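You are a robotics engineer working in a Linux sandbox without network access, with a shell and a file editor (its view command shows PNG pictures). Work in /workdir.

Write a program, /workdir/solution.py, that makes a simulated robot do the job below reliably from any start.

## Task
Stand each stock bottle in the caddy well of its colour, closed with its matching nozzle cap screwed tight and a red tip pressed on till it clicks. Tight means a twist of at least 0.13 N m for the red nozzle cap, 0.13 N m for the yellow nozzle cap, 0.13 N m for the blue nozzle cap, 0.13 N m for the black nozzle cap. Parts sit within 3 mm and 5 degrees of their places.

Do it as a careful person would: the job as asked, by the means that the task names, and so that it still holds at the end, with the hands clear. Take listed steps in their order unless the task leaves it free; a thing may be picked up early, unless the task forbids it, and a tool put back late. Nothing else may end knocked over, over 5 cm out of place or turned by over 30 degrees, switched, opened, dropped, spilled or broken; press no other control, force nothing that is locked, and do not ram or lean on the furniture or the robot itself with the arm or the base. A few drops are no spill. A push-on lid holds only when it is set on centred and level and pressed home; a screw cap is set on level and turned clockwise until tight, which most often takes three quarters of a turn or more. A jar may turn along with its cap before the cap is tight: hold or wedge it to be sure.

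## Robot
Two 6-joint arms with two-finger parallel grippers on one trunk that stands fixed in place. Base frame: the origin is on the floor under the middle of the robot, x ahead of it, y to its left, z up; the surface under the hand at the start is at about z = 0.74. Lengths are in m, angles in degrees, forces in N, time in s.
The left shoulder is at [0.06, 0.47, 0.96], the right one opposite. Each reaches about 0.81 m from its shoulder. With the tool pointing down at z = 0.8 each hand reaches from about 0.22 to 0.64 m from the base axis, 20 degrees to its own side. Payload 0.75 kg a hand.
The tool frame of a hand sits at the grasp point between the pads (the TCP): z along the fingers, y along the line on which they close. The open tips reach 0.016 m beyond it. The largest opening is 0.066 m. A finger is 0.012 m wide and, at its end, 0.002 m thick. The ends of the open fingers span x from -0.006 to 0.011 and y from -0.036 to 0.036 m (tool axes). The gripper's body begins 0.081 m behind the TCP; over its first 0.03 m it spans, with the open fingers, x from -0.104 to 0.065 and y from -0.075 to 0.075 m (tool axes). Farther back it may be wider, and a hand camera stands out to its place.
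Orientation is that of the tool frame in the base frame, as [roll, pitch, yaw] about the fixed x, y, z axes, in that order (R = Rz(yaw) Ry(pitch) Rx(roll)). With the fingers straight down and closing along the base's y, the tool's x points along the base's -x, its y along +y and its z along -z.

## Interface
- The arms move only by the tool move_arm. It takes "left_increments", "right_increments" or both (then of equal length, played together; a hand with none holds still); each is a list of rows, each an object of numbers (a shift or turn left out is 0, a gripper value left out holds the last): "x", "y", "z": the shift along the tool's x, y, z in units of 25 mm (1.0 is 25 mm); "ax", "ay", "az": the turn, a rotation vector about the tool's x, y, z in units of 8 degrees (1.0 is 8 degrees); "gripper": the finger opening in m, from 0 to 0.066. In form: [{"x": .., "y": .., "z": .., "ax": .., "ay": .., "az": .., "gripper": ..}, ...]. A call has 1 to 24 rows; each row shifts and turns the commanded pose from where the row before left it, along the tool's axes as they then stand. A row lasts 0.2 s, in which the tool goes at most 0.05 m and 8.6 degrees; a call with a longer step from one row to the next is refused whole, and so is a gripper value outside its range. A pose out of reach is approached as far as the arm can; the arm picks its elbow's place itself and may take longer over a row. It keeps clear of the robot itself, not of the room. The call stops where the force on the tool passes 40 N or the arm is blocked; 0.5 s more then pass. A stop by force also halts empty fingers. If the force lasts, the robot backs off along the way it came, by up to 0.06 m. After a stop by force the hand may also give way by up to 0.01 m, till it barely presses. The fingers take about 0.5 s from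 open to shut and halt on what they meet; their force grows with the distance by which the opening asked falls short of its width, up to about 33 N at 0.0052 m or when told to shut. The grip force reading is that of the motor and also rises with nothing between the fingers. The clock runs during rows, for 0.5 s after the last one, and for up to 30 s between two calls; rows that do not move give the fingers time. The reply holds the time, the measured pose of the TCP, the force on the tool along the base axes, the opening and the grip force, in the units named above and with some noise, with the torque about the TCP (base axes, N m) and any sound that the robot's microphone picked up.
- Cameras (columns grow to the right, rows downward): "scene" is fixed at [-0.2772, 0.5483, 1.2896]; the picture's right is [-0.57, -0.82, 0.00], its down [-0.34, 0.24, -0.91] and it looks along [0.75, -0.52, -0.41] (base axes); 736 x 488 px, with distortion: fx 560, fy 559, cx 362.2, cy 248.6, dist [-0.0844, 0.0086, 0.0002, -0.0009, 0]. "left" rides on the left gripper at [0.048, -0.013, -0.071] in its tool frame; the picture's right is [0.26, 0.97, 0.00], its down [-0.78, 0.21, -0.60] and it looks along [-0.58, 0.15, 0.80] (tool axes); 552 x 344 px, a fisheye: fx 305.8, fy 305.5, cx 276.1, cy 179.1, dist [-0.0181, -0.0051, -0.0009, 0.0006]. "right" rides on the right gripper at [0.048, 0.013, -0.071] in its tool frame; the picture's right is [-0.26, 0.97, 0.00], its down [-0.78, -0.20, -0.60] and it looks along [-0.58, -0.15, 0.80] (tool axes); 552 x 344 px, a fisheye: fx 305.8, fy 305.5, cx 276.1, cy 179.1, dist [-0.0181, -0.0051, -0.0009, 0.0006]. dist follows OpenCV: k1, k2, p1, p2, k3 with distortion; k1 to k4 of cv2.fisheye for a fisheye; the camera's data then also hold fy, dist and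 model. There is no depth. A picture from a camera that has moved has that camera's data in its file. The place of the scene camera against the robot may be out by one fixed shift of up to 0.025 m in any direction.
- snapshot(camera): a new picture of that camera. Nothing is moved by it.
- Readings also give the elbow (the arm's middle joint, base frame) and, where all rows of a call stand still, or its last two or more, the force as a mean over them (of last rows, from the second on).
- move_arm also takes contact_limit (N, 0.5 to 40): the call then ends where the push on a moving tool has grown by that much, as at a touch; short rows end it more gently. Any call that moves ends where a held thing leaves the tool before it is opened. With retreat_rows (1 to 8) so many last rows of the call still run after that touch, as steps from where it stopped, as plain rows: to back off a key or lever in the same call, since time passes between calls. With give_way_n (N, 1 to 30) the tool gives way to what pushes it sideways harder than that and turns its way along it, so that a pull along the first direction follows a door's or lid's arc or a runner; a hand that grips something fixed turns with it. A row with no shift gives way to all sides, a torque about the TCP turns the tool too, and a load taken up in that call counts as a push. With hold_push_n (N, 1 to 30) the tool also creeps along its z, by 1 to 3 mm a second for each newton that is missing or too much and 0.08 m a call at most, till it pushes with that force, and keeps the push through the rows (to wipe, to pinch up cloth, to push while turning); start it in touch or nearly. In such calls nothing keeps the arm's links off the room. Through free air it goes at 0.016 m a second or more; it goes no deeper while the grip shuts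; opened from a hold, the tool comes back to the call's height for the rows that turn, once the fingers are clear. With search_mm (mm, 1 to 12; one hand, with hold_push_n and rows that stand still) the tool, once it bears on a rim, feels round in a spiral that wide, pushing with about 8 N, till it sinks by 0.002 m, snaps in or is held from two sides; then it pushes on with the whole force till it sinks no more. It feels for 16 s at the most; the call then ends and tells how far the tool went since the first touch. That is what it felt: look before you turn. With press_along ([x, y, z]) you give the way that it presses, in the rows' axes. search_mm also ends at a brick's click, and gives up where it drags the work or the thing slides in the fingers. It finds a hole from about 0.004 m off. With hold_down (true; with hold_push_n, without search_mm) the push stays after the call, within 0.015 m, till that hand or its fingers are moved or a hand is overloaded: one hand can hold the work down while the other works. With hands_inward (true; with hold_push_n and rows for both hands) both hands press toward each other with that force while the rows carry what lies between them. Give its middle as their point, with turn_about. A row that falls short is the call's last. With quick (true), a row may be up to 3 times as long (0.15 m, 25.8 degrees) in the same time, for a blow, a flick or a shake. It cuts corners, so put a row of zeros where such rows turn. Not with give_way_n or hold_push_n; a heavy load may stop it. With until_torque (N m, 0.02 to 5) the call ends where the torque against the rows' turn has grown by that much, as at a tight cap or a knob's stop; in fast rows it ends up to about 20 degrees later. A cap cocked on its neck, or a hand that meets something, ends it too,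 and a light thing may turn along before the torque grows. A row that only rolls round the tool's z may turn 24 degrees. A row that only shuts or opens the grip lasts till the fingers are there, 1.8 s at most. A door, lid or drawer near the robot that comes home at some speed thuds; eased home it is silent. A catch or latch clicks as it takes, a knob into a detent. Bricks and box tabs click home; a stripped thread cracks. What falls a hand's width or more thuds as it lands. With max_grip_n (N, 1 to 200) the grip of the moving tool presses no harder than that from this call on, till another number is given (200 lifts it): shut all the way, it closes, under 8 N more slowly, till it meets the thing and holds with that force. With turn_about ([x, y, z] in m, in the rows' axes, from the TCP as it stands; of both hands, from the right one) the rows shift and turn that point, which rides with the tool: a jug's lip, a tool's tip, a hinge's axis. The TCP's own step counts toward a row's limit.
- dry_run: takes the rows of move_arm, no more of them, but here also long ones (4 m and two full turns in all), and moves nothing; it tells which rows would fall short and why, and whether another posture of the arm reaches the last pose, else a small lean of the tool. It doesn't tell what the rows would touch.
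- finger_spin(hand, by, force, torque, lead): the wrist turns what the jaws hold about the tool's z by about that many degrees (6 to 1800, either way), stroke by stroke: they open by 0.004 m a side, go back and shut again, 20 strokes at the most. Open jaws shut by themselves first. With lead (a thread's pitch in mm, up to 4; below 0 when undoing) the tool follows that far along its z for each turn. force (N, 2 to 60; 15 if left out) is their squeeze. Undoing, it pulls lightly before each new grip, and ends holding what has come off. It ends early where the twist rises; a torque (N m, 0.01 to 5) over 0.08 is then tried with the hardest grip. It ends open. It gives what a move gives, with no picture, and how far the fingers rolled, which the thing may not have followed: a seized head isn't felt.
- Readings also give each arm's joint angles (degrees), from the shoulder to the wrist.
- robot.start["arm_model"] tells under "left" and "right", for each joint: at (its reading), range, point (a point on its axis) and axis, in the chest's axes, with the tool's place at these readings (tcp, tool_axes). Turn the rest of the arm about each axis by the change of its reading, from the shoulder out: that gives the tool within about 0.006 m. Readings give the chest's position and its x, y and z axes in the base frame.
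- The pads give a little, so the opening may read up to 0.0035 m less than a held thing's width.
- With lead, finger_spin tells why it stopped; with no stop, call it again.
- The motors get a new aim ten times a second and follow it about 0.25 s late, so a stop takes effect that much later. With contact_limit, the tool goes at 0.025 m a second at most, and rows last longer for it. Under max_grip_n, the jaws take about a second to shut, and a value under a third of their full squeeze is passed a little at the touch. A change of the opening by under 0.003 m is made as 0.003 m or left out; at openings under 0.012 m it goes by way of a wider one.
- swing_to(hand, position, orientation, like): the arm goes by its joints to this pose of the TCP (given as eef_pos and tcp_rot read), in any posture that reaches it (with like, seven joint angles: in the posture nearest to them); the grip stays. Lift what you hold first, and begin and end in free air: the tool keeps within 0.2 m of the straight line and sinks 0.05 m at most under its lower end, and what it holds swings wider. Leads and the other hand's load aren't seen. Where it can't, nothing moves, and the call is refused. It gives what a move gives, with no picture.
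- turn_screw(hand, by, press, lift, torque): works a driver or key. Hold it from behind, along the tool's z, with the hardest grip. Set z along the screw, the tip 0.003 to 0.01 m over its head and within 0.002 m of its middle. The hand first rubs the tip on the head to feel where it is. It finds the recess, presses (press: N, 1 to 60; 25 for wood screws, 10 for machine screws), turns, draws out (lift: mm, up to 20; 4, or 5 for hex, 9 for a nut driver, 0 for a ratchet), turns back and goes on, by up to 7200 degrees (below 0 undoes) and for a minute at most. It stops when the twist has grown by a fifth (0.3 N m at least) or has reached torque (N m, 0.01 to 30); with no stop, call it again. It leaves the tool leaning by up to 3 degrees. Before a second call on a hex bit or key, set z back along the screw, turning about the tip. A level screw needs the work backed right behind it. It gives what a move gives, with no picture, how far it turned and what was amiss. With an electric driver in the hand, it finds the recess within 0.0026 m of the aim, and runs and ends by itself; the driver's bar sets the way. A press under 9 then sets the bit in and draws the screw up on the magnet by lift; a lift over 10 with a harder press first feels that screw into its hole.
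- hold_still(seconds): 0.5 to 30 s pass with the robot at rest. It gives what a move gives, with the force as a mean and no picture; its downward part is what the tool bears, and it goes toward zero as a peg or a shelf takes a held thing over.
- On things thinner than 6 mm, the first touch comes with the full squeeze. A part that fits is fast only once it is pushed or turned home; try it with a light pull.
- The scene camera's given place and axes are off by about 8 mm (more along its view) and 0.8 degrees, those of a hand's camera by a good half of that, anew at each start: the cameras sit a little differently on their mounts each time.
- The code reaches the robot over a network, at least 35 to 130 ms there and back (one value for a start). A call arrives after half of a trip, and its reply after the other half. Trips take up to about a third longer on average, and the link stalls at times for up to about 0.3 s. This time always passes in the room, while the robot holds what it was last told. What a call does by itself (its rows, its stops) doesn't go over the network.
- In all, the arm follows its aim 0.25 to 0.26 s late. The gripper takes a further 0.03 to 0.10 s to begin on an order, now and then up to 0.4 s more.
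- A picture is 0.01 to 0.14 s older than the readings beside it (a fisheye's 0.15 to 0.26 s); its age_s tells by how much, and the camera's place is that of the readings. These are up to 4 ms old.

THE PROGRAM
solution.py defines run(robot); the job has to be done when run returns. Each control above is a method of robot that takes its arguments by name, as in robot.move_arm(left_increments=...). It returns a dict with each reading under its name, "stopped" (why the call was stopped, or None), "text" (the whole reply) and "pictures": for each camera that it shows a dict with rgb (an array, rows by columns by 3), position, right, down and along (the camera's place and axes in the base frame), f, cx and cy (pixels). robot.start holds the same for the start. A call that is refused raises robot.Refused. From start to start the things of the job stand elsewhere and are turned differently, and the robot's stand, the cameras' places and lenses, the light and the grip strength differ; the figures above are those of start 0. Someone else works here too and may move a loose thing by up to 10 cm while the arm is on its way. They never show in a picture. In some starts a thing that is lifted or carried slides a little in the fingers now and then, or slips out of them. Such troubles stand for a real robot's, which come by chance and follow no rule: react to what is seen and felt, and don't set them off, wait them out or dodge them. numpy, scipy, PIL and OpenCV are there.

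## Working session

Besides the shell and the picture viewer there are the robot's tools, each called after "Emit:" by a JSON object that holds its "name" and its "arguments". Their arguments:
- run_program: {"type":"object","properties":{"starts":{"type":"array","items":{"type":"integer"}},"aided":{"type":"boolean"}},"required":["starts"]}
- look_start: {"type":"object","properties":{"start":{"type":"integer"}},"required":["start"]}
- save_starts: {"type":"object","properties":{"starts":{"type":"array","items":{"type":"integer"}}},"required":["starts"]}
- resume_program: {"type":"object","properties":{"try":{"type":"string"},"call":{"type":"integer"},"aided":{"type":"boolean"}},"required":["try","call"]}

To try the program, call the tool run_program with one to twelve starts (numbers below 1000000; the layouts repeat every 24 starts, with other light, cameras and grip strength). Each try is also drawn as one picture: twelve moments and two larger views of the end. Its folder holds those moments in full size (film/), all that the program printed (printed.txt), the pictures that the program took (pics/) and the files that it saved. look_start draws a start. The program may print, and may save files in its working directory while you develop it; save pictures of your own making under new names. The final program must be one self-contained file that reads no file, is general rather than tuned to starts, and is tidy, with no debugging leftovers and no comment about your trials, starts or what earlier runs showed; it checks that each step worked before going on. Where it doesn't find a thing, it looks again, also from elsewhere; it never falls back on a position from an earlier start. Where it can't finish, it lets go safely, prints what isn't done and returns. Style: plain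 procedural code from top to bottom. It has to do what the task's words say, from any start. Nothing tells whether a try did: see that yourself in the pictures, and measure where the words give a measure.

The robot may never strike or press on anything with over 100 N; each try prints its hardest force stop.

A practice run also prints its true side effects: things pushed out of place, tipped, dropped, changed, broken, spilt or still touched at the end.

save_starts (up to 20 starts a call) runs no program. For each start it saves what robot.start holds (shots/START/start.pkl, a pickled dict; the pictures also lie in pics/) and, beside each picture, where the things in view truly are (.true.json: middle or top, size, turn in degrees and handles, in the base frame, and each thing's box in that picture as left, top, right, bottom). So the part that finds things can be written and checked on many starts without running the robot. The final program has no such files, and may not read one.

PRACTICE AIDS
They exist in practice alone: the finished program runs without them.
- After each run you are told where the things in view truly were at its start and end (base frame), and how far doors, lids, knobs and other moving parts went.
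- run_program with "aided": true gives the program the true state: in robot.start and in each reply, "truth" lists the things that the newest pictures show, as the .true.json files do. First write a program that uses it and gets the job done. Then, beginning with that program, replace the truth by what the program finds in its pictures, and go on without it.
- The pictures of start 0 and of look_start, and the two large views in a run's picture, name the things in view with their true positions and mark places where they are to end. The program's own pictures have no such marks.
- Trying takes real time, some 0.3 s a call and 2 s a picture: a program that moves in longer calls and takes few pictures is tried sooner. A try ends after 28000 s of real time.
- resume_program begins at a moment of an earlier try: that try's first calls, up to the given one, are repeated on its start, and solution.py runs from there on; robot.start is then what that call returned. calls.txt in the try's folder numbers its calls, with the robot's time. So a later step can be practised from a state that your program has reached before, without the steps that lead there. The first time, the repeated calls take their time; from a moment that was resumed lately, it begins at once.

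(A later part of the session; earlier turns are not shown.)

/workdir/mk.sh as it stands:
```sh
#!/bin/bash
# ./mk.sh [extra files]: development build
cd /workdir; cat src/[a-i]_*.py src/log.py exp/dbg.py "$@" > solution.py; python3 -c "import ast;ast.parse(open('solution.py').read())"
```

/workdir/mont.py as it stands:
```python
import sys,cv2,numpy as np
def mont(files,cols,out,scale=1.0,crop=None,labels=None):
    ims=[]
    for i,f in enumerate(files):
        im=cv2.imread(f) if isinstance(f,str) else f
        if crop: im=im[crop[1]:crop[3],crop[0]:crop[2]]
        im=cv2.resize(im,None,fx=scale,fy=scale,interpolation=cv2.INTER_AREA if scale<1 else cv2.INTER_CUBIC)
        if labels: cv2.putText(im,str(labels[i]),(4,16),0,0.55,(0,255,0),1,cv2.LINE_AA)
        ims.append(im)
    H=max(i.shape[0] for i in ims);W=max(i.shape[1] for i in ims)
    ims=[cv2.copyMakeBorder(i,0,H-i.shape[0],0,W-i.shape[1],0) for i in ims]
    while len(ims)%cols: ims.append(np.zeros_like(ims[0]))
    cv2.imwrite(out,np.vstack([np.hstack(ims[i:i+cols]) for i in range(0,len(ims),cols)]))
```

```bash
cd /workdir && ls runs/025_start226/film; ls runs/025_start226/pics | grep png | sed -n '120,175p' | tr '\n' ' '; awk '$2>1700 && $2<1900' runs/025_start226/calls.txt | tr '\n' ';'; cat t38.py; cat dv.py; cat t20.py; cat mkres.py; cat exp/dbg.py
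```

```text
00_0s.png
01_52s.png
02_162s.png
03_261s.png
04_405s.png
05_772s.png
06_957s.png
07_1310s.png
08_1617s.png
09_2024s.png
10_2776s.png
11_2983s.png
1339_right.png 1345_left.png 1349_left.png 1352_left.png 1355_left.png 1358_left.png 1361_left.png 1364_left.png 1368_left.png 1374_right.png 1378_right.png 1381_right.png 1384_right.png 1387_right.png 1390_right.png 1393_right.png 1396_right.png 1402_left.png 1406_left.png 1409_left.png 1412_left.png 1415_left.png 1418_left.png 1421_left.png 1424_left.png 1431_right.png 1435_right.png 1438_right.png 1441_right.png 1444_right.png 1447_right.png 1450_right.png 1453_right.png 145_left.png 157_right.png 202_right.png 217_right.png 222_left.png 226_right.png 230_left.png 249_right.png 259_right.png 264_left.png 284_left.png 292_right.png 298_left.png 311_left.png 315_right.png 331_right.png 342_right.png 346_left.png 377_left.png 387_right.png 426_left.png 438_left.png 443_right.png 861 1711.0 s move_arm;862 1712.2 s move_arm;863 1717.7 s move_arm;864 1718.8 s hold_still;865 1718.8 s snapshot;866 1720.8 s move_arm;867 1721.8 s move_arm;868 1722.6 s move_arm;869 1723.5 s move_arm;870 1724.5 s move_arm;871 1725.5 s move_arm;872 1726.5 s move_arm;873 1727.5 s move_arm;874 1728.5 s move_arm;875 1730.3 s move_arm;876 1732.5 s move_arm;877 1735.9 s move_arm;878 1739.9 s move_arm;879 1741.1 s move_arm;880 1744.1 s move_arm;881 1745.2 s hold_still;882 1745.2 s snapshot;883 1750.8 s move_arm;884 1752.1 s move_arm;885 1753.2 s hold_still;886 1753.3 s snapshot;887 1756.9 s move_arm;888 1758.0 s hold_still;889 1758.0 s snapshot;890 1761.7 s move_arm;891 1762.7 s hold_still;892 1762.8 s snapshot;893 1768.0 s move_arm;894 1769.1 s hold_still;895 1769.2 s snapshot;896 1773.2 s move_arm;897 1774.3 s hold_still;898 1774.3 s snapshot;899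 1779.8 s move_arm;900 1780.8 s hold_still;901 1780.9 s snapshot;902 1786.2 s move_arm;903 1787.2 s hold_still;904 1787.3 s snapshot;905 1792.9 s move_arm;906 1796.2 s move_arm;907 1797.2 s move_arm;908 1800.2 s move_arm;909 1801.3 s hold_still;910 1801.4 s snapshot;911 1806.8 s move_arm;912 1808.3 s move_arm;913 1809.3 s hold_still;914 1809.4 s snapshot;915 1813.1 s move_arm;916 1814.2 s hold_still;917 1814.3 s snapshot;918 1817.9 s move_arm;919 1819.0 s hold_still;920 1819.0 s snapshot;921 1824.3 s move_arm;922 1825.3 s hold_still;923 1825.4 s snapshot;924 1829.5 s move_arm;925 1830.5 s hold_still;926 1830.6 s snapshot;927 1836.0 s move_arm;928 1837.1 s hold_still;929 1837.1 s snapshot;930 1842.4 s move_arm;931 1843.4 s hold_still;932 1843.5 s snapshot;933 1849.0 s move_arm;934 1852.1 s move_arm;935 1882.9 s move_arm;936 1885.9 s move_arm;937 1887.0 s hold_still;938 1887.1 s snapshot;939 1892.5 s move_arm;940 1893.9 s move_arm;941 1895.0 s hold_still;942 1895.0 s snapshot;943 1898.7 s move_arm;944 1899.7 s hold_still;945 1899.8 s snapshot;from dv import *
r=Run(int(sys.argv[1]),int(sys.argv[2])); ims=[]
for n in map(int,sys.argv[3:]):
    (h,p),=r.by[n][3]['pictures'].items(); ims.append(cv2.imdecode(p['rgb'],1))
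mont(ims,2,'v/a.png',1.1,labels=sys.argv[3:])
from off import *
def restore(b):
    import pickle
    a,t,c,d,e=pickle.loads(b); parts[:]=a; things[:]=t; arms.update(c); world.clear(); world.update(d); job['gone']=e
class Run:
    def __init__(s,run,st):
        s.L=rl.load(run,st,decode=False); s.by={e[0]:e for e in s.L if not e[1].startswith('note')}
        s.fits=[e for e in s.L if e[1]=='note:fit']; s.states=[e for e in s.L if e[1]=='note:state']
    def reading(s,n):
        while 'left_eef_pos' not in s.by[n][3]: n-=1
        return s.by[n][3]
    def shot(s,n):
        (h,p),=s.by[n][3]['pictures'].items(); p=dict(p,rgb=cv2.imdecode(p['rgb'],1)[:,:,::-1].copy())
        keep={k:dict(v) for k,v in arms.items()}
        for a in arms.values(): a['held']=None
        take_in(s.reading(n)); x=prepare(make_shot(h,p)); x['n']=n; x['truth']=s.by[n][3].get('truth')
        for k in keep: arms[k].update(keep[k])
        return x
    def state(s,n,fn=None):
        e=[e for e in s.states if e[0]<=n and (fn is None or e[2]['fn']==fn)][-1]; restore(e[2]['state']); take_in(s.reading(e[0])); return e
def crop(s,fs,n=400,zoom=.6,mask=False):
    if isinstance(fs,dict): fs=[fs]
    u=project(s,np.vstack([hull_points(f) for f in fs])); c=(u.min(0)+u.max(0))/2; h=max((u.max(0)-u.min(0)).max()*zoom,20); k=n/2/h
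    im=bgr(s)
    if mask: im=(im*(0.6+0.4*s['clear'][...,None])).astype(np.uint8)
    im=cv2.warpAffine(im,np.array([[k,0,n/2-k*c[0]],[0,k,n/2-k*c[1]]]),(n,n),flags=cv2.INTER_CUBIC)
    for f in fs:
        for p in project(s,outline(f,s['at'],RADIUS[f['kind']]/6)[0]): cv2.circle(im,tuple(np.round((p-c)*k+n/2).astype(int).tolist()),1,(0,255,0),-1)
    return im
def tr(s,kind=None):
    return [(t['name'],np.round(np.array(t.get('centre',t.get('top')))*1000,1).tolist(),t.get('tilt')) for t in s['truth'] or [] if kind is None or kind in t['name']]
def commanded(r,hand):
    """commanded joint angles after each call (valid until the first stop)"""
    p,R=read_pose(r.by[0][3],hand); out={}; q=read_joints(r.by[0][3],hand)
    for n in sorted(r.by):
        e=r.by[n]; rows=e[2].get(hand+'_increments')
        if not rows: continue
        for w in rows:
            p=p+R@np.array([w.get(k,0) for k in 'xyz'])*.025; R=R@turn(np.array([w.get(k,0) for k in('ax','ay','az')])*8*DEG)
        rd=read_joints(e[3],hand)
        if e[3]['stopped']: p,R=read_pose(e[3],hand)
        out[n]=(inverse(SHOULDER[hand],p,R,rd),rd)
    return out
# planning dry run with a perfect robot
exec(open('off.py').read())
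import traceback
G=globals(); clock=[0.0]; VERB='-v' in sys.argv; stat={}
def setq(hand,q):
    arms[hand]['read']=q-arms[hand]['offsets']
    a=arms[hand]
    if a['held']:
        p,R=tool_pose(hand); put(a['held'],p+R@a['grip'][0],R@a['grip'][1])
def follow(hand,path,lead=1,touching=False,**o):
    require(np.isfinite(path).all(),'reach'); require(((path>JOINT_LOW-.01)&(path<JOINT_HIGH+.01)).all(),'joint limit %s'%(np.array(path)[-1]/DEG))
    clock[0]+=len(path)*.2+.7
    if 'until_torque' in o or (touching and stat.get('spun',0)>0 and hand=='right'): stat['spun']=stat.get('spun',0)+(path[-1][5]-joints(hand)[5])/DEG
    if not touching: setq(hand,path[-1])
    job['reply']=dict(stopped=None,left_gripper_force=0,right_gripper_force=0,right_torque=[0,0,.3*(stat.get('spun',0)>440)]); job['heard']='snap'; return job['reply']
def press(hand,steps,**o):
    q=joints(hand); P=[]
    for p,R,f in steps: q=inverse(arms[hand]['base'],p,R,q); P.append(q)
    r=follow(hand,np.array(P),touching=True,**o); setq(hand,q); return r
def twist(): return job['reply']['right_torque'][2]
def set_fingers(hand,w):
    clock[0]+=1; p,R=tool_pose(hand)
    if w==0:
        t=min(things,key=lambda t:part_gap(p+R[:,2]*.01,t['kind'],t['p'],t['axis'])+(.01 if t['kind']=='bottle' else 0)); w=2*RADIUS[t['kind']]-.001
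        if t['kind']!='cap': stat['spun']=0
    arms[hand]['width']=w
def look(hand): clock[0]+=1.2; stat['looks']=stat.get('looks',0)+1; return dict(at=np.zeros(3))
def fit(t,*a,**k): return dict(t,match=1,shown=99,evidence=50)
def line_up(*a): return True
def has_slid(*a): return False
def uncovering_shot(h,s): return s
def wait(*a): return job['reply']
def check_done(s): pass
def undisturbed(): return True
def refit(t,*a): return fit(t)
def views_of(*a): return []
def fit_caddy(*a): return world['caddy'],1
def survey(*a): return []
def calibrate(s): return True
def take_stock(s): pass
def find_caddy(s): pass
def take_in(r): job['reply']=dict(left_gripper_force=0,right_gripper_force=0)
def get_bearings(): return []
def wrapf(n,fmt):
    f=G[n]
    def g(*a,**k):
        t0=time.process_time(); r=f(*a,**k); stat[n]=stat.get(n,0)+time.process_time()-t0; s=fmt(r,*a,**k)
        if s: out.append(s)
        return r
    G[n]=g
last={}
wrapf('plan_grasp',lambda r,*a,**k:last.update(r))
wrapf('shut_on',lambda r,h,t,o:'%s%s:%s%d/%d=%.0f'%(t['colour'][:3] if t['kind']=='bottle' else '',t['kind'][0],h[0].upper(),(([.0034,0,last['depth']]-arms[h]['grip'][0])@arms[h]['grip'][1])*1000+.5,np.round(np.arctan2(arms[h]['grip'][1][0],-arms[h]['grip'][1][2])/DEG),last['cost']))
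wrapf('set_down',lambda r,h,p,a:'@%d,%d'%(p[0]*1000,p[1]*1000))
wrapf('side_shots',lambda r,*a:'' if r else 'NOSIDE')
wrapf('lay_handier',lambda r,*a:'RELAY' if r else 'norelay')
def _nw(r,h,a,b):
    if r is not None: return ''
    lo=family(arms[h]['held']) if arms[h]['held'] else ()
    g=arm_gaps(h,np.array([a,b]),arms[h]['width'],lo,loaded=bool(lo))
    return 'NOWAY(%s %s %s %s %s %s)'%(h,sys._getframe(2).f_code.co_name,sys._getframe(3).f_code.co_name,g.argmin(1),np.round(g.min(1)*1000),np.round(np.array([a,b])/DEG).tolist()) if VERB else 'NOWAY'
wrapf('find_way',_nw)
wrapf('stand_in_well',lambda r,*a:'\n   ')
wrapf('plan_station',lambda *a:''); wrapf('plan_view',lambda *a:'')
class Rb: start=None; Refused=KeyError
for st in [int(a) for a in sys.argv[1:] if a!='-v']:
    reset(); w,a,_=pickle.load(open(f'/tmp/c{st}.pkl','rb')); world.update(w); out=[]; clock[0]=0; stat.clear()
    for p in parts: p.update(riders=[],done=False,turned=0,troubles=0); p.pop('p',None)
    for t in pickle.load(open(f'/tmp/th{st}.pkl','rb')): note_found(parts[t['number']],rested(t))
    for h in HANDS: arms[h].update(read=inverse(SHOULDER[h],np.array(PARKING[h]),tool_axes(0,0,0)),width=OPEN,lifted=False)
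    t0=time.process_time()
    try: run(Rb)
    except Exception: traceback.print_exc()
    print(st,'L%d'%(st%24),'done %d'%sum(p['done'] for p in parts),'sim %.0f cpu %.0f'%(clock[0],time.process_time()-t0),{k:round(v) for k,v in stat.items() if k in('looks','plan_grasp','find_way','plan_station','plan_view')},'\n   ',' '.join(out).rstrip(),flush=True)
# mkres.py RUN ST N FILE : dev build that resumes with the state noted last before call N and runs resumed() from FILE
from dv import *
import zlib,base64,subprocess
r=Run(int(sys.argv[1]),int(sys.argv[2])); e=[e for e in r.states if e[0]<=int(sys.argv[3])][-1]; print(e[0],e[2]['fn'])
open('/tmp/res.py','w').write('RESUME=%r\n'%base64.b64encode(zlib.compress(e[2]['state'])).decode()+open(sys.argv[4]).read())
subprocess.run(['./mk.sh','/tmp/res.py'])
# ---- development wrapper: logs state and fits
import copy as _cp, base64 as _b64, zlib as _z, traceback as _tb
np.set_printoptions(linewidth=200,suppress=True,precision=1)
_G=globals(); _depth=[0]; _nt=[0]; _MAXT=8; _tr=open('trace.txt','w')
def _state(): return _pk.dumps((parts,things,arms,world,job.get('gone')))
def _say(*a): print('%d %.0f'%(job['robot']._n-1,job['reply']['t']),'.'*_depth[0],*a,file=_tr,flush=True)
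def _short(x):
    if isinstance(x,dict) and 'kind' in x: return name(x)+str(x['number'])
    if isinstance(x,str): return x
    return ''
def _wrap(n,after=None,state=True):
    f=_G[n]
    def g(*a,**k):
        if state: job['robot'].note('state',fn=n,state=_state()); _say(n,*[s for s in map(_short,a) if s]); _depth[0]+=1
        try: r=f(*a,**k)
        except (RuntimeError,ValueError) as e:
            if not hasattr(e,'told'):
                e.told=1; _say('!!',e,_tb.format_exc()[-900:] if isinstance(e,ValueError) else ''); _nt[0]+=1
                if _nt[0]>=_MAXT: raise KeyError('too many troubles')
            raise
        finally: _depth[0]-=state
        if after: after(r,*a,**k)
        return r
    _G[n]=g
def _fit(r,t,views,spread,frame=np.eye(3),slack=.005):
    if _quiet[0]: return
    job['robot'].note('fit',before={k:t[k] for k in('kind','colour','number','p','axis')},after={k:v for k,v in r.items() if k!='riders'},shots=[s.get('n') for s,_ in views],ats=[s['at'] for s,_ in views],spread=spread,frame=frame,state=_state())
    _say(' fit',name(t),[s.get('n') for s,_ in views],'d',(middle(r)-middle(t))@frame*1000,'%.1f'%(angle_between(r['axis'],t['axis'])/DEG),'m%.2f a%.2f c%.2f'%(r['match'],r['agreement'],r['contrast']))
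_quiet=[0]
def _hush(n):
    f=_G[n]
    def g(*a,**k):
        _quiet[0]+=1
        try: return f(*a,**k)
        finally: _quiet[0]-=1
    _G[n]=g
_wrap('fit',_fit,False); _hush('take_stock'); _hush('search')
_wrap('take_shot',lambda r,h:r.update(n=job['robot']._n-1),False)
_plan={}
_wrap('plan_grasp',lambda r,*a,**k:_plan.update(r),False)
def _desc(h,t):
    g=arms[h]['grip']; return '[%d. %d. %.1f %.0f]'%((([.0034,0,_plan['depth']]-g[0])@g[1])*1000,np.arctan2(g[1][0],-g[1][2])/DEG,_plan['depth']*1000,_plan['opening']*1000)
def _F(h): r=job['reply']; return 'F%s o%.1f %s %s'%(np.array(r[h+'_contact_force']),r[h+'_opening']*1000,r['stopped'] or '',r.get('heard',''))
_wrap('shut_on',lambda r,h,t,o:_say(' shut',h,_desc(h,t),'cost %.1f'%_plan['cost'],'e',(tool_pose(h)[0]-_plan['p'])*1000,_F(h),job['reply'][h+'_gripper_force']),False)
_wrap('bear_down',lambda r,h,p,R,ax,d,f:_say(' bear',f,'e',(tool_pose(h)[0]-p)*1000,'%.1f'%(norm(turn_vector(tool_pose(h)[1]@R.T))/DEG),_F(h)),False)
_wrap('come_near',lambda r,h,p,R,w:_say(' near e',(tool_pose(h)[0]-p-w)*1000,'%.1f'%(norm(turn_vector(tool_pose(h)[1]@R.T))/DEG),_F(h)),False)
_wrap('spin_cap',lambda r,c,by,f,**k:_say(' spin %.0f turned %.0f'%(by,c['turned']),'T',job['reply']['right_torque'][2],'e',(tool_pose('right')[0]-c['p']-.018*EZ)*1000,_F('right')[:50]),False)
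_wrap('twist',lambda r:_say(' twist %.2f'%r),False)
_wrap('fit_caddy',lambda r,s,*a:_say(' caddy',[x.get('n') for x in s],(r[0][0]-world['caddy'][0])*1000,'%.2f'%r[1]),False)
_wrap('absent',lambda r,p,s:r and _say(' ABSENT',name(p)),False)
_wrap('take_stock',lambda r,s:_say(' stock missing',[name(p) for p in parts if not known(p)]))
_hush('check_grip'); _g={}
def _cg(h,shots,f=check_grip):
    g=arms[h]['grip']; f(h,shots); n=arms[h]['grip']; t=arms[h]['held']; c=BODY[t['kind']]/2
    _say(' grip',name(t),[s.get('n') for s in shots],'unchanged' if n is g else ((n[0]+c*n[1]-g[0]-c*g[1])*1000,round(angle_between(n[1],g[1])/DEG,1)))
check_grip=_cg
_hush('has_slid')
def _hs(h,shots,f=has_slid):
    job['robot'].note('state',fn='has_slid',state=_state(),shots=[s.get('n') for s in shots]); t=arms[h]['held']; m,a=middle(t),t['axis']; r=f(h,shots)
    if r: _say(' SLID',name(t),[s.get('n') for s in shots],(middle(t)-m)*1000,'%.0f'%(angle_between(a,t['axis'])/DEG))
    return r
has_slid=_hs
def _lu(h,base,shots,f=line_up):
    job['robot'].note('state',fn='line_up',state=_state(),shots=[s.get('n') for s in shots]); t=arms[h]['held']; a=(t['p'],base['p'],shots[-1]['at']); _fp.clear(); r=f(h,base,shots); shots=max(_fp,key=lambda e:e[0])[2]
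    _say(' line_up held',(t['p']-a[0])*1000,'base',(base['p']-a[1])*1000,'side',(shots[-1]['at']-a[2])*1000,r,[round(e[0]) for e in _fp]); return r
line_up=_lu; _fp=[]
_wrap('fit_pair',lambda r,*a:_fp.append(r),False)
_wrap('settle',lambda r,h,p,R,*a:norm(tool_pose(h)[0]-p)>.002 and _say(' UNSETTLED',(tool_pose(h)[0]-p)*1000,_F(h)),False)
for _n in 'survey seek close_bottle bring_to_station grasp set_down set_cap_on screw_tight press_tip_on aim side_shots stand_in_well lay_aside lay_handier free_hands let_go work'.split(): _wrap(_n)
_run=run
def run(robot):
    robot=_Log(robot)
    try:
        if 'RESUME' not in _G: _run(robot)
        else:
            a,b,c,d,e=_pk.loads(_z.decompress(_b64.b64decode(RESUME))); parts[:]=a; things[:]=b; arms.update(c); world.update(d); job.update(robot=robot,gone=e); take_in(robot.start)
            try: resumed()
            except RuntimeError as t: print('Trouble',t)
    except Exception: print(_tb.format_exc()[-900:])
    job['robot'].note('state',fn='end',state=_state()); print('END t=%.0f'%job['reply']['t'],sum(p['done'] for p in parts),'of 4')
```

```bash
cd /workdir && cat src/g_look.py
```

```text
# ---------------------------------------------------------------- looking round

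# Places and tool angles from which the left hand looks over the table; the right hand takes their mirror images.
SURVEY = ((0.22, 0.16, 1.01, -10, 20, 10), (0.49, 0.43, 1.04, -20, 50, -170), (0.51, 0.04, 1.01, -20, 40, -120),
          (0.56, 0.34, 1.1, -80, 50, 130), (0.28, 0.0, 1.03, -80, 0, -100), (0.39, 0.43, 1.02, -100, 50, -130),
          (0.46, 0.38, 1.03, -40, -10, 70), (0.32, 0.0, 1.01, 0, 60, -120))
parts = [dict(kind=kind, colour="red" if kind == "tip" else colour, number=4 * i + k,
              riders=[], done=False, turned=0, troubles=0, vain_searches=0)
         for i, kind in enumerate(PROFILE) for k, colour in enumerate(COLOURS)]


def known(part):
    return len(other_things(part)) < len(things)


def loose_parts(*kinds):
    """The parts of these kinds that are not fixed on another part."""
    riding = [rider["number"] for part in parts for rider, _ in part["riders"]]
    return [part for part in parts if part["kind"] in kinds and part["number"] not in riding]


def look(hand):
    return prepare(take_shot(hand))


def survey(poses, shift=0.0):
    shots = []
    for hand, side in zip(HANDS, (1, -1)):
        park(other_hand(hand))
        set_fingers(hand, OPEN)
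        for x, y, z, heading, lean, spin in poses:
            q = inverse(arms[hand]["base"], np.array([x - shift, side * (y - shift), z]), tool_axes(side * heading, lean, side * spin))
            if arm_gaps(hand, q, OPEN).min() > 0.01:
                travel(hand, q)
                shots.append(take_shot(hand))
    park("right")
    return shots


def fit_caddy(shots, spread, reaches):
    """The caddy's pose moved to where its edges are in the shots, and the share of the edges that agree then."""
    before, total, clears = world["caddy"], np.zeros(6), [shot["clear"].copy() for shot in shots]
    for shot, clear in zip(shots, clears):
        for thing in things:
            if thing["kind"] == "bottle":
                blot(clear, shot, hull_points(thing), 3)
    for reach in reaches:
        origin = world["caddy"][0]
        J, miss, weight = map(np.concatenate, zip(*[caddy_misses(shot, reach, origin, clear) for shot, clear in zip(shots, clears)]))
        change = robust_step(J, miss, weight, np.array(spread), -total, reach)
        total += change
        world["caddy"] = shifted(world["caddy"], change, origin)
    pose, world["caddy"] = world["caddy"], before
    return pose, np.sum((weight > 0.3) & (np.abs(miss - J @ change) < 1.5)) / (np.sum(weight >= 0) + 5)


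def find_caddy(shots):
    """Fits the caddy where it was or, failing that, where one of the shots shows it; the bottles in it go along."""
    spread, reaches, fits = [0.01, 0.01, 0.002, 0.05, 0.05, 0.1], (14, 10, 6, 4, 3, 2), []
    for start in itertools.chain([world["caddy"]], (sight_caddy(shot)[1] for shot in shots)):
        if start is not None and not any(share > 0.6 for _, share in fits):
            world["caddy"] = start
            fits.append(fit_caddy(shots, spread, reaches))
    world["caddy"] = max(fits, key=lambda entry: entry[1])[0]
    for bottle in loose_parts("bottle"):
        if bottle["done"]:
            put(bottle, *well_floor(bottle["colour"]))


def absent(part, shots):
    """Whether the shots clearly show that a part is not in its place."""
    seen = fit(part, views_of(part, shots), [0.002] * 3 + [0.01] * 3, slack=0.004)
    return seen["shown"] > 40 and seen["match"] < 0.4


def check_done(shots):
    """Takes back what the shots do not bear out: a bottle in its well, the tip on it."""
    for bottle in loose_parts("bottle"):
        if bottle["done"] and absent(bottle, shots):
            bottle["done"] = False
        elif bottle["done"] and absent(family(bottle)[2], shots):
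            things[:] = other_things(family(bottle)[2])
            bottle["done"], family(bottle)[1]["riders"] = False, []


def note_found(part, found):
    put(part, found["p"], found["axis"])
    if not known(part):
        things.extend(family(part))


def take_stock(shots):
    """Checks the known parts against the shots and searches them for the others.

    The first round is lenient, since parts that are not yet known may hide each other; the second goes strip by strip.
    """
    for least, strips in ((0.5, 1), (0.6, 4)):
        centres = [(0.48, ((k + 0.5) / strips - 0.5) * 1.12) for k in range(strips)]
        for part in loose_parts(*PROFILE):
            if known(part) and not part["done"]:
                seen = best_fit(part, shots, 0.004)
                if plausible(seen, least):
                    note_found(part, seen)
                else:
                    things[:] = other_things(*family(part))
        for part in loose_parts(*PROFILE):
            found = None if known(part) else search(part, shots, centres, (0.3, 0.56 / strips), least)
            if found:
                note_found(part, found)


def seek(part):
    """Looks for a missing part from close by, spot after spot, beginning where it was last. Tells whether it is found."""
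    if part["vain_searches"] >= 2:
        return False
    spots = np.array([[x, y, BOARD_Z] for x in (0.33, 0.48, 0.63, 0.76) for y in np.arange(-3, 4) * 0.15])
    last = part.get("p", np.array([0.45, {"bottle": 0.3, "cap": -0.3, "tip": 0}[part["kind"]], BOARD_Z]))
    shots = []
    for spot in spots[np.argsort(norm(spots - last))]:
        hand = min(HANDS, key=lambda side: norm(spot - SHOULDER[side]) + bool(arms[side]["held"]))
        park(other_hand(hand))
        set_fingers(hand, OPEN)
        across = unit(np.cross(spot - SHOULDER[hand], EZ))
        for wanted in ([EZ], [0.8 * EZ + across, 0.8 * EZ - across]):
            q = plan_view(hand, spot, (), (0.28, 0.34), wanted)
            if q is not None and arm_gaps(hand, q, OPEN).min() > 0.005 and find_way(hand, joints(hand), q) is not None:
                travel(hand, q)
                shots.append(look(hand))
        found = search(part, shots, [spot], (0.14, 0.14)) if len(shots) > 1 else None
        if found:
            note_found(part, found)
            return True
    part["vain_searches"] += 1
    return False


def confirm(thing, shots):
    """Fits a part that rests where it is believed to be; one that is hidden is left as it is."""
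    seen = refit(thing, shots)
    if not is_flat(thing):
        seen = likelier(seen, refit(levelled(seen), shots))
    if thing["kind"] == "tip" and abs(seen["axis"][2]) < 0.7:
        other = refit(turned_round(seen), shots)
        seen = other if other["evidence"] > seen["evidence"] + 8 else seen
    if seen["shown"] > 15 and seen["match"] < 0.45:
        lose(thing, "is not where it was")
    if seen["shown"] > 15:
        seen = rested(seen)
        put(thing, seen["p"], seen["axis"])


def grip_spread(thing):
    """How far a part may shift and turn in the fingers, along the tool's axes."""
    play = 0.001 + 0.1 * RADIUS[thing["kind"]]
    return [play, 0.0015, play, 0.015, 0.1, 0.015]


def note_grip(hand, seen):
    p, R = tool_pose(hand)
    arms[hand]["grip"] = (seen["p"] - p) @ R, seen["axis"] @ R
    put(arms[hand]["held"], seen["p"], seen["axis"])


def fit_in_fingers(hand, thing, shots, slack=0.006):
    return fit(thing, views_of(thing, shots), grip_spread(thing), tool_pose(hand)[1], slack)


def check_grip(hand, shots):
    """Measures how the held part sits in the fingers."""
    seen = fit_in_fingers(hand, arms[hand]["held"], shots)
    if seen["shown"] > 15 and seen["match"] > 0.4:
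        note_grip(hand, seen)


def has_slid(hand, shots):
    """Tries how the held part may have slid or swung in the fingers. Notes it and tells so if the shots bear that out."""
    thing, (p, R) = arms[hand]["held"], tool_pose(hand)
    step, pivot = 0.5 * RADIUS[thing["kind"]], p + R @ [0.0034, 0, 0.01]
    best = fit_in_fingers(hand, thing, shots)
    lead = best["evidence"] + 10
    for angle, along, across in itertools.product(range(-60, 61, 15), range(-2, 3), range(-1, 2)):
        at, axis = shifted((thing["p"], thing["axis"]), np.r_[0, 0, 0, angle * DEG * R[:, 1]], pivot)
        at = at + step * (along * axis + 0.8 * across * np.cross(axis, R[:, 1]))
        seen = fit_in_fingers(hand, dict(thing, p=at, axis=axis), shots, 0.6 * step)
        merit = seen["evidence"] - abs(angle) / 4 - abs(along) - abs(across)
        if merit > lead and seen["match"] > 0.55:
            best, lead = seen, merit
    slid = best["match"] > 0.4 and (norm(middle(best) - middle(thing)) > 0.005 or angle_between(best["axis"], thing["axis"]) > 12 * DEG)
    if slid:
        note_grip(hand, best)
    return slid


def fit_pair(hand, pair, poses, shots, change):
    """Fits the held part and the part that it goes on at once; a shot by the other hand shifts as a whole.

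    change is the first guess of how both have moved from poses and how that shot is shifted. Gives the evidence, the poses and the shots.
    """
    spread = np.r_[grip_spread(pair[0]), 0.006, 0.006, 0.002, [0.004] * 3, [0.003] * 3]
    axes, total, fitted = np.eye(15), 0, poses
    axes[:6, :6] = np.kron(np.eye(2), tool_pose(hand)[1])
    for slack in (0.004, 0.003, 0.003, 0.002, 0.001, 0, 0, 0):
        total = total + change
        fitted = [shifted(pose, move, pose[0] + pose[1] * BODY[part["kind"]] / 2) for part, pose, move in zip(pair, fitted, (axes @ change)[:12].reshape(2, 6))]
        blocks, moved = [], [dict(shot, at=shot["at"] + total[12:] * (shot["hand"] != hand)) for shot in shots]
        for part, pose in zip(pair, fitted):
            put(part, *pose)
        for shot in moved:
            shot["clear"] = clear_view(shot)
            for k, part in enumerate(pair):
                reach = reach_for(part, shot, slack)
                own, miss, weight, _, contrast, _ = thing_misses(part, shot, view_of(part, shot), reach)
                J = np.zeros((len(own), 15))
                J[:, 6 * k:6 * k + 6], J[:, 12:] = own, -own[:, :3] * (shot["hand"] != hand)
                blocks.append((J @ axes, miss, weight, contrast))
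        J, miss, weight, contrast = map(np.concatenate, zip(*blocks))
        change = robust_step(J, miss, weight, np.hypot(spread, 0.7 * total), -total, reach)
    met = np.clip(weight / 0.5, 0, 1) * np.exp(-0.5 * (miss / 1.3) ** 2)
    return np.sum((met + contrast - 0.6)[weight >= 0]) - 2 * np.sum(np.log1p(0.5 * (total / spread) ** 2)), fitted, moved


def line_up(hand, base, shots):
    """Measures the held part against the part that it goes on. Tells whether that one is seen in its place."""
    pair = arms[hand]["held"], base
    poses, ray = [(part["p"], part["axis"]) for part in pair], unit(middle(pair[0]) - shots[0]["at"])
    guesses = [np.r_[step * ray @ tool_pose(hand)[1], np.zeros(12)] for step in (0, 0.004, -0.004, -0.008, -0.012, -0.016)]
    guesses += [np.r_[np.zeros(6), shift, np.zeros(6)] for shift in 0.008 * ring_directions(6)]
    if len(shots) > 1:
        guesses += [np.r_[np.zeros(12), shift] for shift in 0.0045 * ring_directions(6) @ shots[1]["axes"].T]
    _, poses, shots = max((fit_pair(hand, pair, poses, shots, guess) for guess in guesses), key=lambda entry: entry[0])
    for part, pose in zip(pair, poses):
        put(part, *pose)
    note_grip(hand, pair[0])
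    return fit(base, views_of(base, shots), [1e-5] * 6, slack=0)["match"] > 0.45


def line_up_with_well(hand, shots):
    """Fits the caddy and then the held bottle; a shot by the other hand is shifted to agree on the caddy."""
    pose, share = fit_caddy(shots, [0.004, 0.004, 0.001, 0.005, 0.005, 0.02], (10, 7, 5, 3, 2))
    require(share > 0.6, "the caddy is not where it was")
    world["caddy"] = pose
    for shot in shots[1:]:
        shot["at"] = shot["at"] + pose[0] - fit_caddy([shot], [0.001] * 3 + [1e-5] * 3, (4, 3, 2))[0][0]
    check_grip(hand, shots)


def uncovering_shot(hand, shot):
    """The shot, or a new one from a little aside if the held cap hides the bottle under it."""
    held, (p, R) = arms[hand]["held"], tool_pose(hand)
    if held["kind"] != "cap" or angle_between(shot["at"] - middle(held), EZ) > 24 * DEG:
        return shot
    for step in (0.035, 0.025, -0.035):
        at = p + step * unit(shot["axes"][:, 1] * [1, 1, 0])
        q = inverse(arms[hand]["base"], at, R, joints(hand))
        if np.isfinite(posture_cost(q)) and arm_gaps(hand, q, arms[hand]["width"], [held]).min() > 0.004:
            glide(hand, at, R)
            return look(hand)
    return shot


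def side_shots(hand, point, left_out):
    """A shot of a point by the other hand, across the view of this hand's camera, if there is such a view.

    A finger would hide a tip from the side, so that is seen from higher up and from beyond the fingers' ends.
    """
    helper, (p, R) = other_hand(hand), tool_pose(hand)
    ray = unit((point - p - R @ [0.048, 0, -0.071]) * [1, 1, 0])
    slant = 0.75 * ray + 0.8 * EZ if arms[hand]["held"]["kind"] == "tip" else 0.35 * EZ
    q = plan_view(helper, point, left_out, (0.17, 0.22, 0.28, 0.35), [slant + side * np.cross(ray, EZ) for side in (1, -1)])
    if q is None or find_way(helper, joints(helper), q) is None:
        return []
    set_fingers(helper, OPEN)
    travel(helper, q)
    shot = look(helper)
    park(helper)
    return [shot]
```

```bash
cd /workdir && ls runs/025_start226/pics | grep png | sort -n | awk -F_ '$1>880 && $1<990' | tr '\n' ' '; cat off.py; cat > t60.py <<'E'
import cv2,numpy as np,sys
d='runs/025_start226/'
ims=[cv2.imread(d+'film/'+n) for n in ('07_1310s.png','08_1617s.png','09_2024s.png')]
print(ims[0].shape)
h,w=ims[0].shape[:2]
cv2.imwrite('v/a.png',np.hstack([cv2.resize(i[int(.2*h):int(.8*h),int(.2*w):int(.7*w)],None,fx=420/(.5*w),fy=420/(.5*w),interpolation=cv2.INTER_CUBIC) for i in ims]))
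E
./py t60.py
```

```text
886_right.png 928_left.png 945_left.png 949_left.png 952_left.png 955_left.png 958_left.png 961_left.png 964_left.png 967_left.png 974_right.png 978_right.png 981_right.png 984_right.png 987_right.png import pickle,sys,rl,time,glob
from mont import mont
for f in sorted(glob.glob('/workdir/src/[a-i]_*.py')): exec(compile(open(f).read(),f,'exec'))
np.set_printoptions(linewidth=200,suppress=True,precision=2)
def reset():
    world.clear(); things.clear(); job.clear()
    for h in HANDS: arms[h].update(base=SHOULDER[h],offsets=np.zeros(6),mount=np.zeros(6),balance=np.float32([0.95,1,1.08]),held=None)
def loadshots(run,st):
    L=rl.load(run,st); out=[]
    for e in rl.shots(L):
        if e['hand']=='scene': continue
        take_in(e['read']); s=make_shot(e['hand'],e['pic']); s['n']=e['n']; s['truth']=e['truth']; out.append(s)
    return L,out
def bgr(s): return np.clip(s['image'],0,255).astype(np.uint8)[:,:,::-1].copy()
def dots(im,s,X,col=(0,255,0)):
    for u in project(s,np.reshape(X,(-1,3))):
        if np.abs(u).max()<2000: cv2.circle(im,tuple(np.round(u*16).astype(int).tolist()),14,col,-1,cv2.LINE_AA,4)
(400, 640, 3)
```

View /workdir/v/a.png

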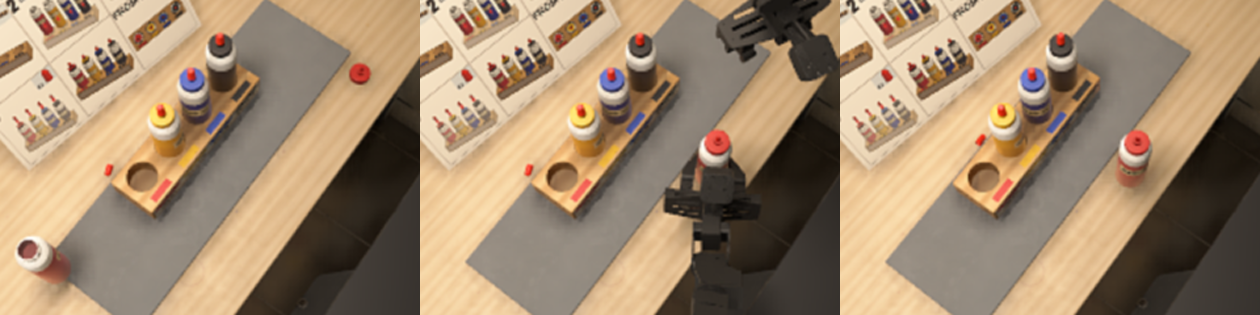

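```bash
cd /workdir && cat > t60.py <<'E'
import cv2,numpy as np,sys
from mont import mont
d='runs/025_start226/pics/'
ns=['928_left','945_left','949_left','952_left']
mont([cv2.imread(d+n+'.png') for n in ns],2,'v/a.png',1.1,labels=ns)
E
./py t60.py; cat runs/025_start226/pics/928_left.json; cat src/b_motion.py
```

```text
{"position": [0.5745, 0.2345, 0.8119], "right": [0.6434, 0.5791, -0.5008], "down": [0.5295, 0.1358, 0.8374], "along": [0.5529, -0.8039, -0.2192], "f": 305.8, "cx": 276.1, "cy": 179.1, "fy": 305.5, "dist": [-0.0181, -0.0051, -0.0009, 0.0006], "model": "fisheye", "age_s": 0.185}

# ---------------------------------------------------------------- moving

DEAD_ZONE = np.array([0.03, 0.03, 0.04, 0.12, 0.1, 0.3]) * DEG
FINGER_BALLS = np.array([[-0.6, 0.8, 14.7, 1], [7.3, 0.8, 14.7, 1], [-0.8, 2.8, 8, 2.4], [7.5, 2.8, 8, 2.4], [-2.5, 5, 0, 3.8], [9, 5, 0, 3.8],
                         [-4, 7.5, -10, 5.5], [10.5, 7.5, -10, 5.5], [-6, 11, -22, 8], [12.5, 11, -22, 8],
                         [-8, 16, -38, 12], [15, 16, -38, 12], [-10, 22, -60, 18], [15, 22, -60, 18]]) / 1000
job = {}
world = {}
things = []
arms = {hand: dict(base=SHOULDER[hand], offsets=np.zeros(6), mount=np.zeros(6), balance=np.float32([0.95, 1, 1.08]),
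                   slack=np.zeros(6), pressing=None, held=None, grip=None, opening=0, lifted=False) for hand in HANDS}


def require(condition, complaint):
    if not condition:
        raise RuntimeError(complaint)


def name(thing):
    return thing["colour"] + " " + thing["kind"]


def family(thing):
    """A part and the parts that are fixed on it."""
    return [thing] + [part for rider, _ in thing["riders"] for part in family(rider)]


def other_things(*left_out):
    return [thing for thing in things if all(thing["number"] != entry["number"] for entry in left_out)]


def put(thing, p, axis):
    """Notes where a part is, and with it the parts that are fixed on it."""
    thing["p"], thing["axis"] = p, axis
    for rider, height in thing["riders"]:
        put(rider, p + height * axis, axis)


def lose(thing, complaint):
    """Forgets where a part is, and breaks off the step."""
    things[:] = other_things(*family(thing))
    raise RuntimeError(f"the {name(thing)} {complaint}")


def take_in(reply):
    """Keeps the readings of a reply, moves held parts along with their hands, and notices when one has left them."""
    job["reply"] = reply
    job["heard"] = job.get("heard", "") + str(reply.get("heard", ""))
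    for hand, arm in arms.items():
        arm["read"], arm["width"] = read_joints(reply, hand), reply[hand + "_opening"]
    for hand, arm in arms.items():
        thing, (p, R) = arm["held"], tool_pose(hand)
        left_it = all(words in (reply.get("stopped") or "") for words in (hand + " hand", "held thing"))
        if thing and (left_it or arm["width"] < 1.2 * RADIUS[thing["kind"]] - 0.003):
            arm.update(held=None, lifted=False, pressing=None)
            lose(thing, "has slipped out of the fingers")
        if thing:
            put(thing, p + R @ arm["grip"][0], R @ arm["grip"][1])
    return reply


def wait(seconds):
    return take_in(job["robot"].hold_still(seconds=seconds))


def joints(hand):
    return arms[hand]["read"] + arms[hand]["offsets"]


def tool_pose(hand):
    return forward(arms[hand]["base"], joints(hand))


def rows_through(poses):
    """The rows that lead from pose to pose; a step too long for one row is split."""
    rows = []
    for (p, R), (to, axes) in zip(poses, poses[1:]):
        spin = turn_vector(R.T @ axes)
        count = int(max(norm(to - p) / 0.048, norm(spin) / (8.4 * DEG))) + 1
        for k in range(count):
            shift = (to - p) @ R @ turn(spin * k / count)
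            rows.append(dict(zip(("x", "y", "z", "ax", "ay", "az"), (np.r_[shift / 0.025, spin / (8 * DEG)] / count).tolist())))
    return rows


def cut_short(reply):
    return bool(reply["stopped"]) or "out of reach" in reply["text"]


def send(hand, rows, **options):
    """Plays rows in calls of allowed length; ends at the first call that is stopped or falls short."""
    for first in range(0, len(rows), 24):
        reply = take_in(job["robot"].move_arm(**{hand + "_increments": rows[first:first + 24]}, **options))
        if cut_short(reply):
            break
    return reply


def follow(hand, path, lead=1.0, touching=False, **options):
    """Runs through joint angles, a row each, aiming ahead by what the joints lose to weight and, by the share lead, to stiction.

    In free air the way starts from the readings; after a call that ends touching, from where that call aimed.
    """
    arm, start = arms[hand], joints(hand)
    require(np.isfinite(path).all(), f"the {hand} arm does not reach far enough")
    last, slack = start if arm["pressing"] is None else arm["pressing"], arm["slack"]
    aims = [last - arm["offsets"] - sag(last) + slack]
    for q in path:
        moving = np.abs(q - last) > DEAD_ZONE
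        slack = np.where(moving, arm["slack"] + lead * (np.sign(q - last) * stiction(q) - arm["slack"]), slack)
        last = np.where(moving, q, last)
        aims.append(last - arm["offsets"] - sag(last) + slack)
    reply = send(hand, rows_through(list(zip(*forward(SHOULDER[hand], aims)))), **options)
    if cut_short(reply):
        arm.update(pressing=None, slack=np.zeros(6))
    elif touching:
        arm.update(pressing=last, slack=slack)
    else:
        moved, limit = joints(hand) - start, stiction(last)
        sliding = (moved * slack > 0) & (np.abs(moved) > np.maximum(0.1 * DEG, 0.3 * np.abs(last - start)))
        slack = np.where(sliding, np.sign(slack) * limit, np.clip(slack + last - joints(hand), -0.9 * limit, 0.9 * limit))
        arm.update(pressing=None, slack=slack)
    return reply


def swing(hand, q):
    """Goes to nearby joint angles by the joints, which also works where the wrist is stretched and rows stall."""
    aim = q - arms[hand]["offsets"] - sag(q)
    p, R = forward(SHOULDER[hand], aim)
    angles, like = Rotation.from_matrix(R).as_euler("xyz", degrees=True), np.insert(aim * joint_signs(hand) / DEG, 2, 0)
    arms[hand].update(pressing=None, slack=np.zeros(6))
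    return take_in(job["robot"].swing_to(hand=hand, position=p.tolist(), orientation=angles.tolist(), like=like.tolist()))


def press(hand, steps, **options):
    """Runs through tool poses, each with a force that the soft joints are to exert there."""
    base, path, q = arms[hand]["base"], [], joints(hand)
    for p, R, force in steps:
        q = inverse(base, p, R, q)
        path.append(q + COMPLIANCE * (force @ joint_twists(base, q, p)[:3]))
    return follow(hand, path, touching=True, **options)


def paced(hand, path, speed):
    """A dense joint path thinned to one point a row, gentle at both ends; speed 1 is near a row's limit."""
    require(np.isfinite(path).all(), f"the {hand} arm does not reach far enough")
    path = np.vstack([joints(hand), path])
    p, R = forward(arms[hand]["base"], path)
    spin = np.arccos(np.clip((np.einsum("nij,nij->n", R[1:], R[:-1]) - 1) / 2, -1, 1))
    steps = np.max([norm(np.diff(p, axis=0)) / 0.035, spin / (7 * DEG), np.abs(np.diff(path, axis=0)).max(1) / (12 * DEG)], 0)
    way = np.r_[0, np.cumsum(steps + 1e-9)]
    count = int(np.ceil(way[-1] / speed))
    shares = np.ones(count) if count < 3 else np.r_[0.4, np.ones(count), 0.6, 0.25]
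    marks = np.cumsum(shares) / shares.sum() * way[-1]
    return np.stack([np.interp(marks, way, path[:, j]) for j in range(6)], 1)


def straight_path(hand, start, p, R, count=12):
    """Joint angles along the straight line from the joint angles start to a tool pose."""
    base = arms[hand]["base"]
    p0, R0 = forward(base, start)
    spin, path = turn_vector(R @ R0.T), [start]
    for share in np.arange(1, count + 1) / count:
        path.append(inverse(base, p0 + share * (p - p0), turn(share * spin) @ R0, path[-1]))
    return np.array(path[1:])


def glide(hand, p, R, speed=0.5, **options):
    return follow(hand, paced(hand, straight_path(hand, joints(hand), p, R), speed), **options)


def settle(hand, p, R, within=0.0008):
    """Corrects the tool's pose until the readings agree with it, asking a little less with each try.

    Where the hand is blocked, it takes back the push that the vain tries have built up.
    """
    vain = []
    for allowed in within + 0.0002 * np.arange(8):
        at, axes = tool_pose(hand)
        if norm(at - p) < allowed and norm(turn_vector(axes @ R.T)) < allowed * 15:
            return
        q = inverse(arms[hand]["base"], p, R, joints(hand))
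        follow(hand, np.vstack([paced(hand, [q], 0.5), q]), lead=0.9)
        blocked = norm(at - p) > 0.002 and norm(tool_pose(hand)[0] - at) < 0.3 * norm(at - p)
        vain = vain + [q - joints(hand)] if blocked else []
        if len(vain) == 3:
            arms[hand]["pressing"] = joints(hand) + sum(vain)
            follow(hand, [joints(hand)] * 2, lead=0)
            return


def ease(hand):
    """Takes the push off what the hand presses on, without lifting it."""
    if arms[hand]["pressing"] is not None:
        follow(hand, [joints(hand)] * 2, lead=0, touching=True)


def set_fingers(hand, width, **options):
    return send(hand, [{"gripper": float(width)}], **options)


def hand_balls(width):
    """Balls that fill the hand, in the tool's frame: rows of centre and radius."""
    balls = [[0.049, y, -0.074, 0.017] for y in (-0.013, 0.013)] + [[0.04, 0, -0.092, 0.018]]
    balls += [[x, y, -0.092, 0.016] for x in (-0.016, 0.02) for y in (-0.06, -0.03, 0, 0.03, 0.06)]
    balls += [[-0.085, y, -0.12, 0.027] for y in (-0.008, 0.008)] + [[-0.05, 0, -0.125, 0.028]]
    balls += [[0, 0, -0.122, 0.034], [0, 0, -0.16, 0.034], [0, 0, -0.2, 0.036]]
    for side in (1, -1):
        for x, out, z, radius in FINGER_BALLS:
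            balls.append([x, side * (width / 2 + out), z, radius])
    return np.array(balls)


def arm_balls(hand, q, width):
    """Centres and radii of balls that fill hand, forearm and upper arm."""
    base = arms[hand]["base"]
    elbow, wrist, p, R, _ = chain(base, q)
    balls = hand_balls(width)
    limbs = [wrist + share * (elbow - wrist) for share in np.linspace(0.15, 1, 7)] + [base + share * (elbow - base) for share in (0.2, 0.4, 0.6, 0.8)]
    centres = np.concatenate([p[..., None, :] + balls[:, :3] @ np.swapaxes(R, -1, -2), np.stack(limbs, -2)], -2)
    return centres, np.r_[balls[:, 3], [0.036] * 6, [0.05] * 5]
```

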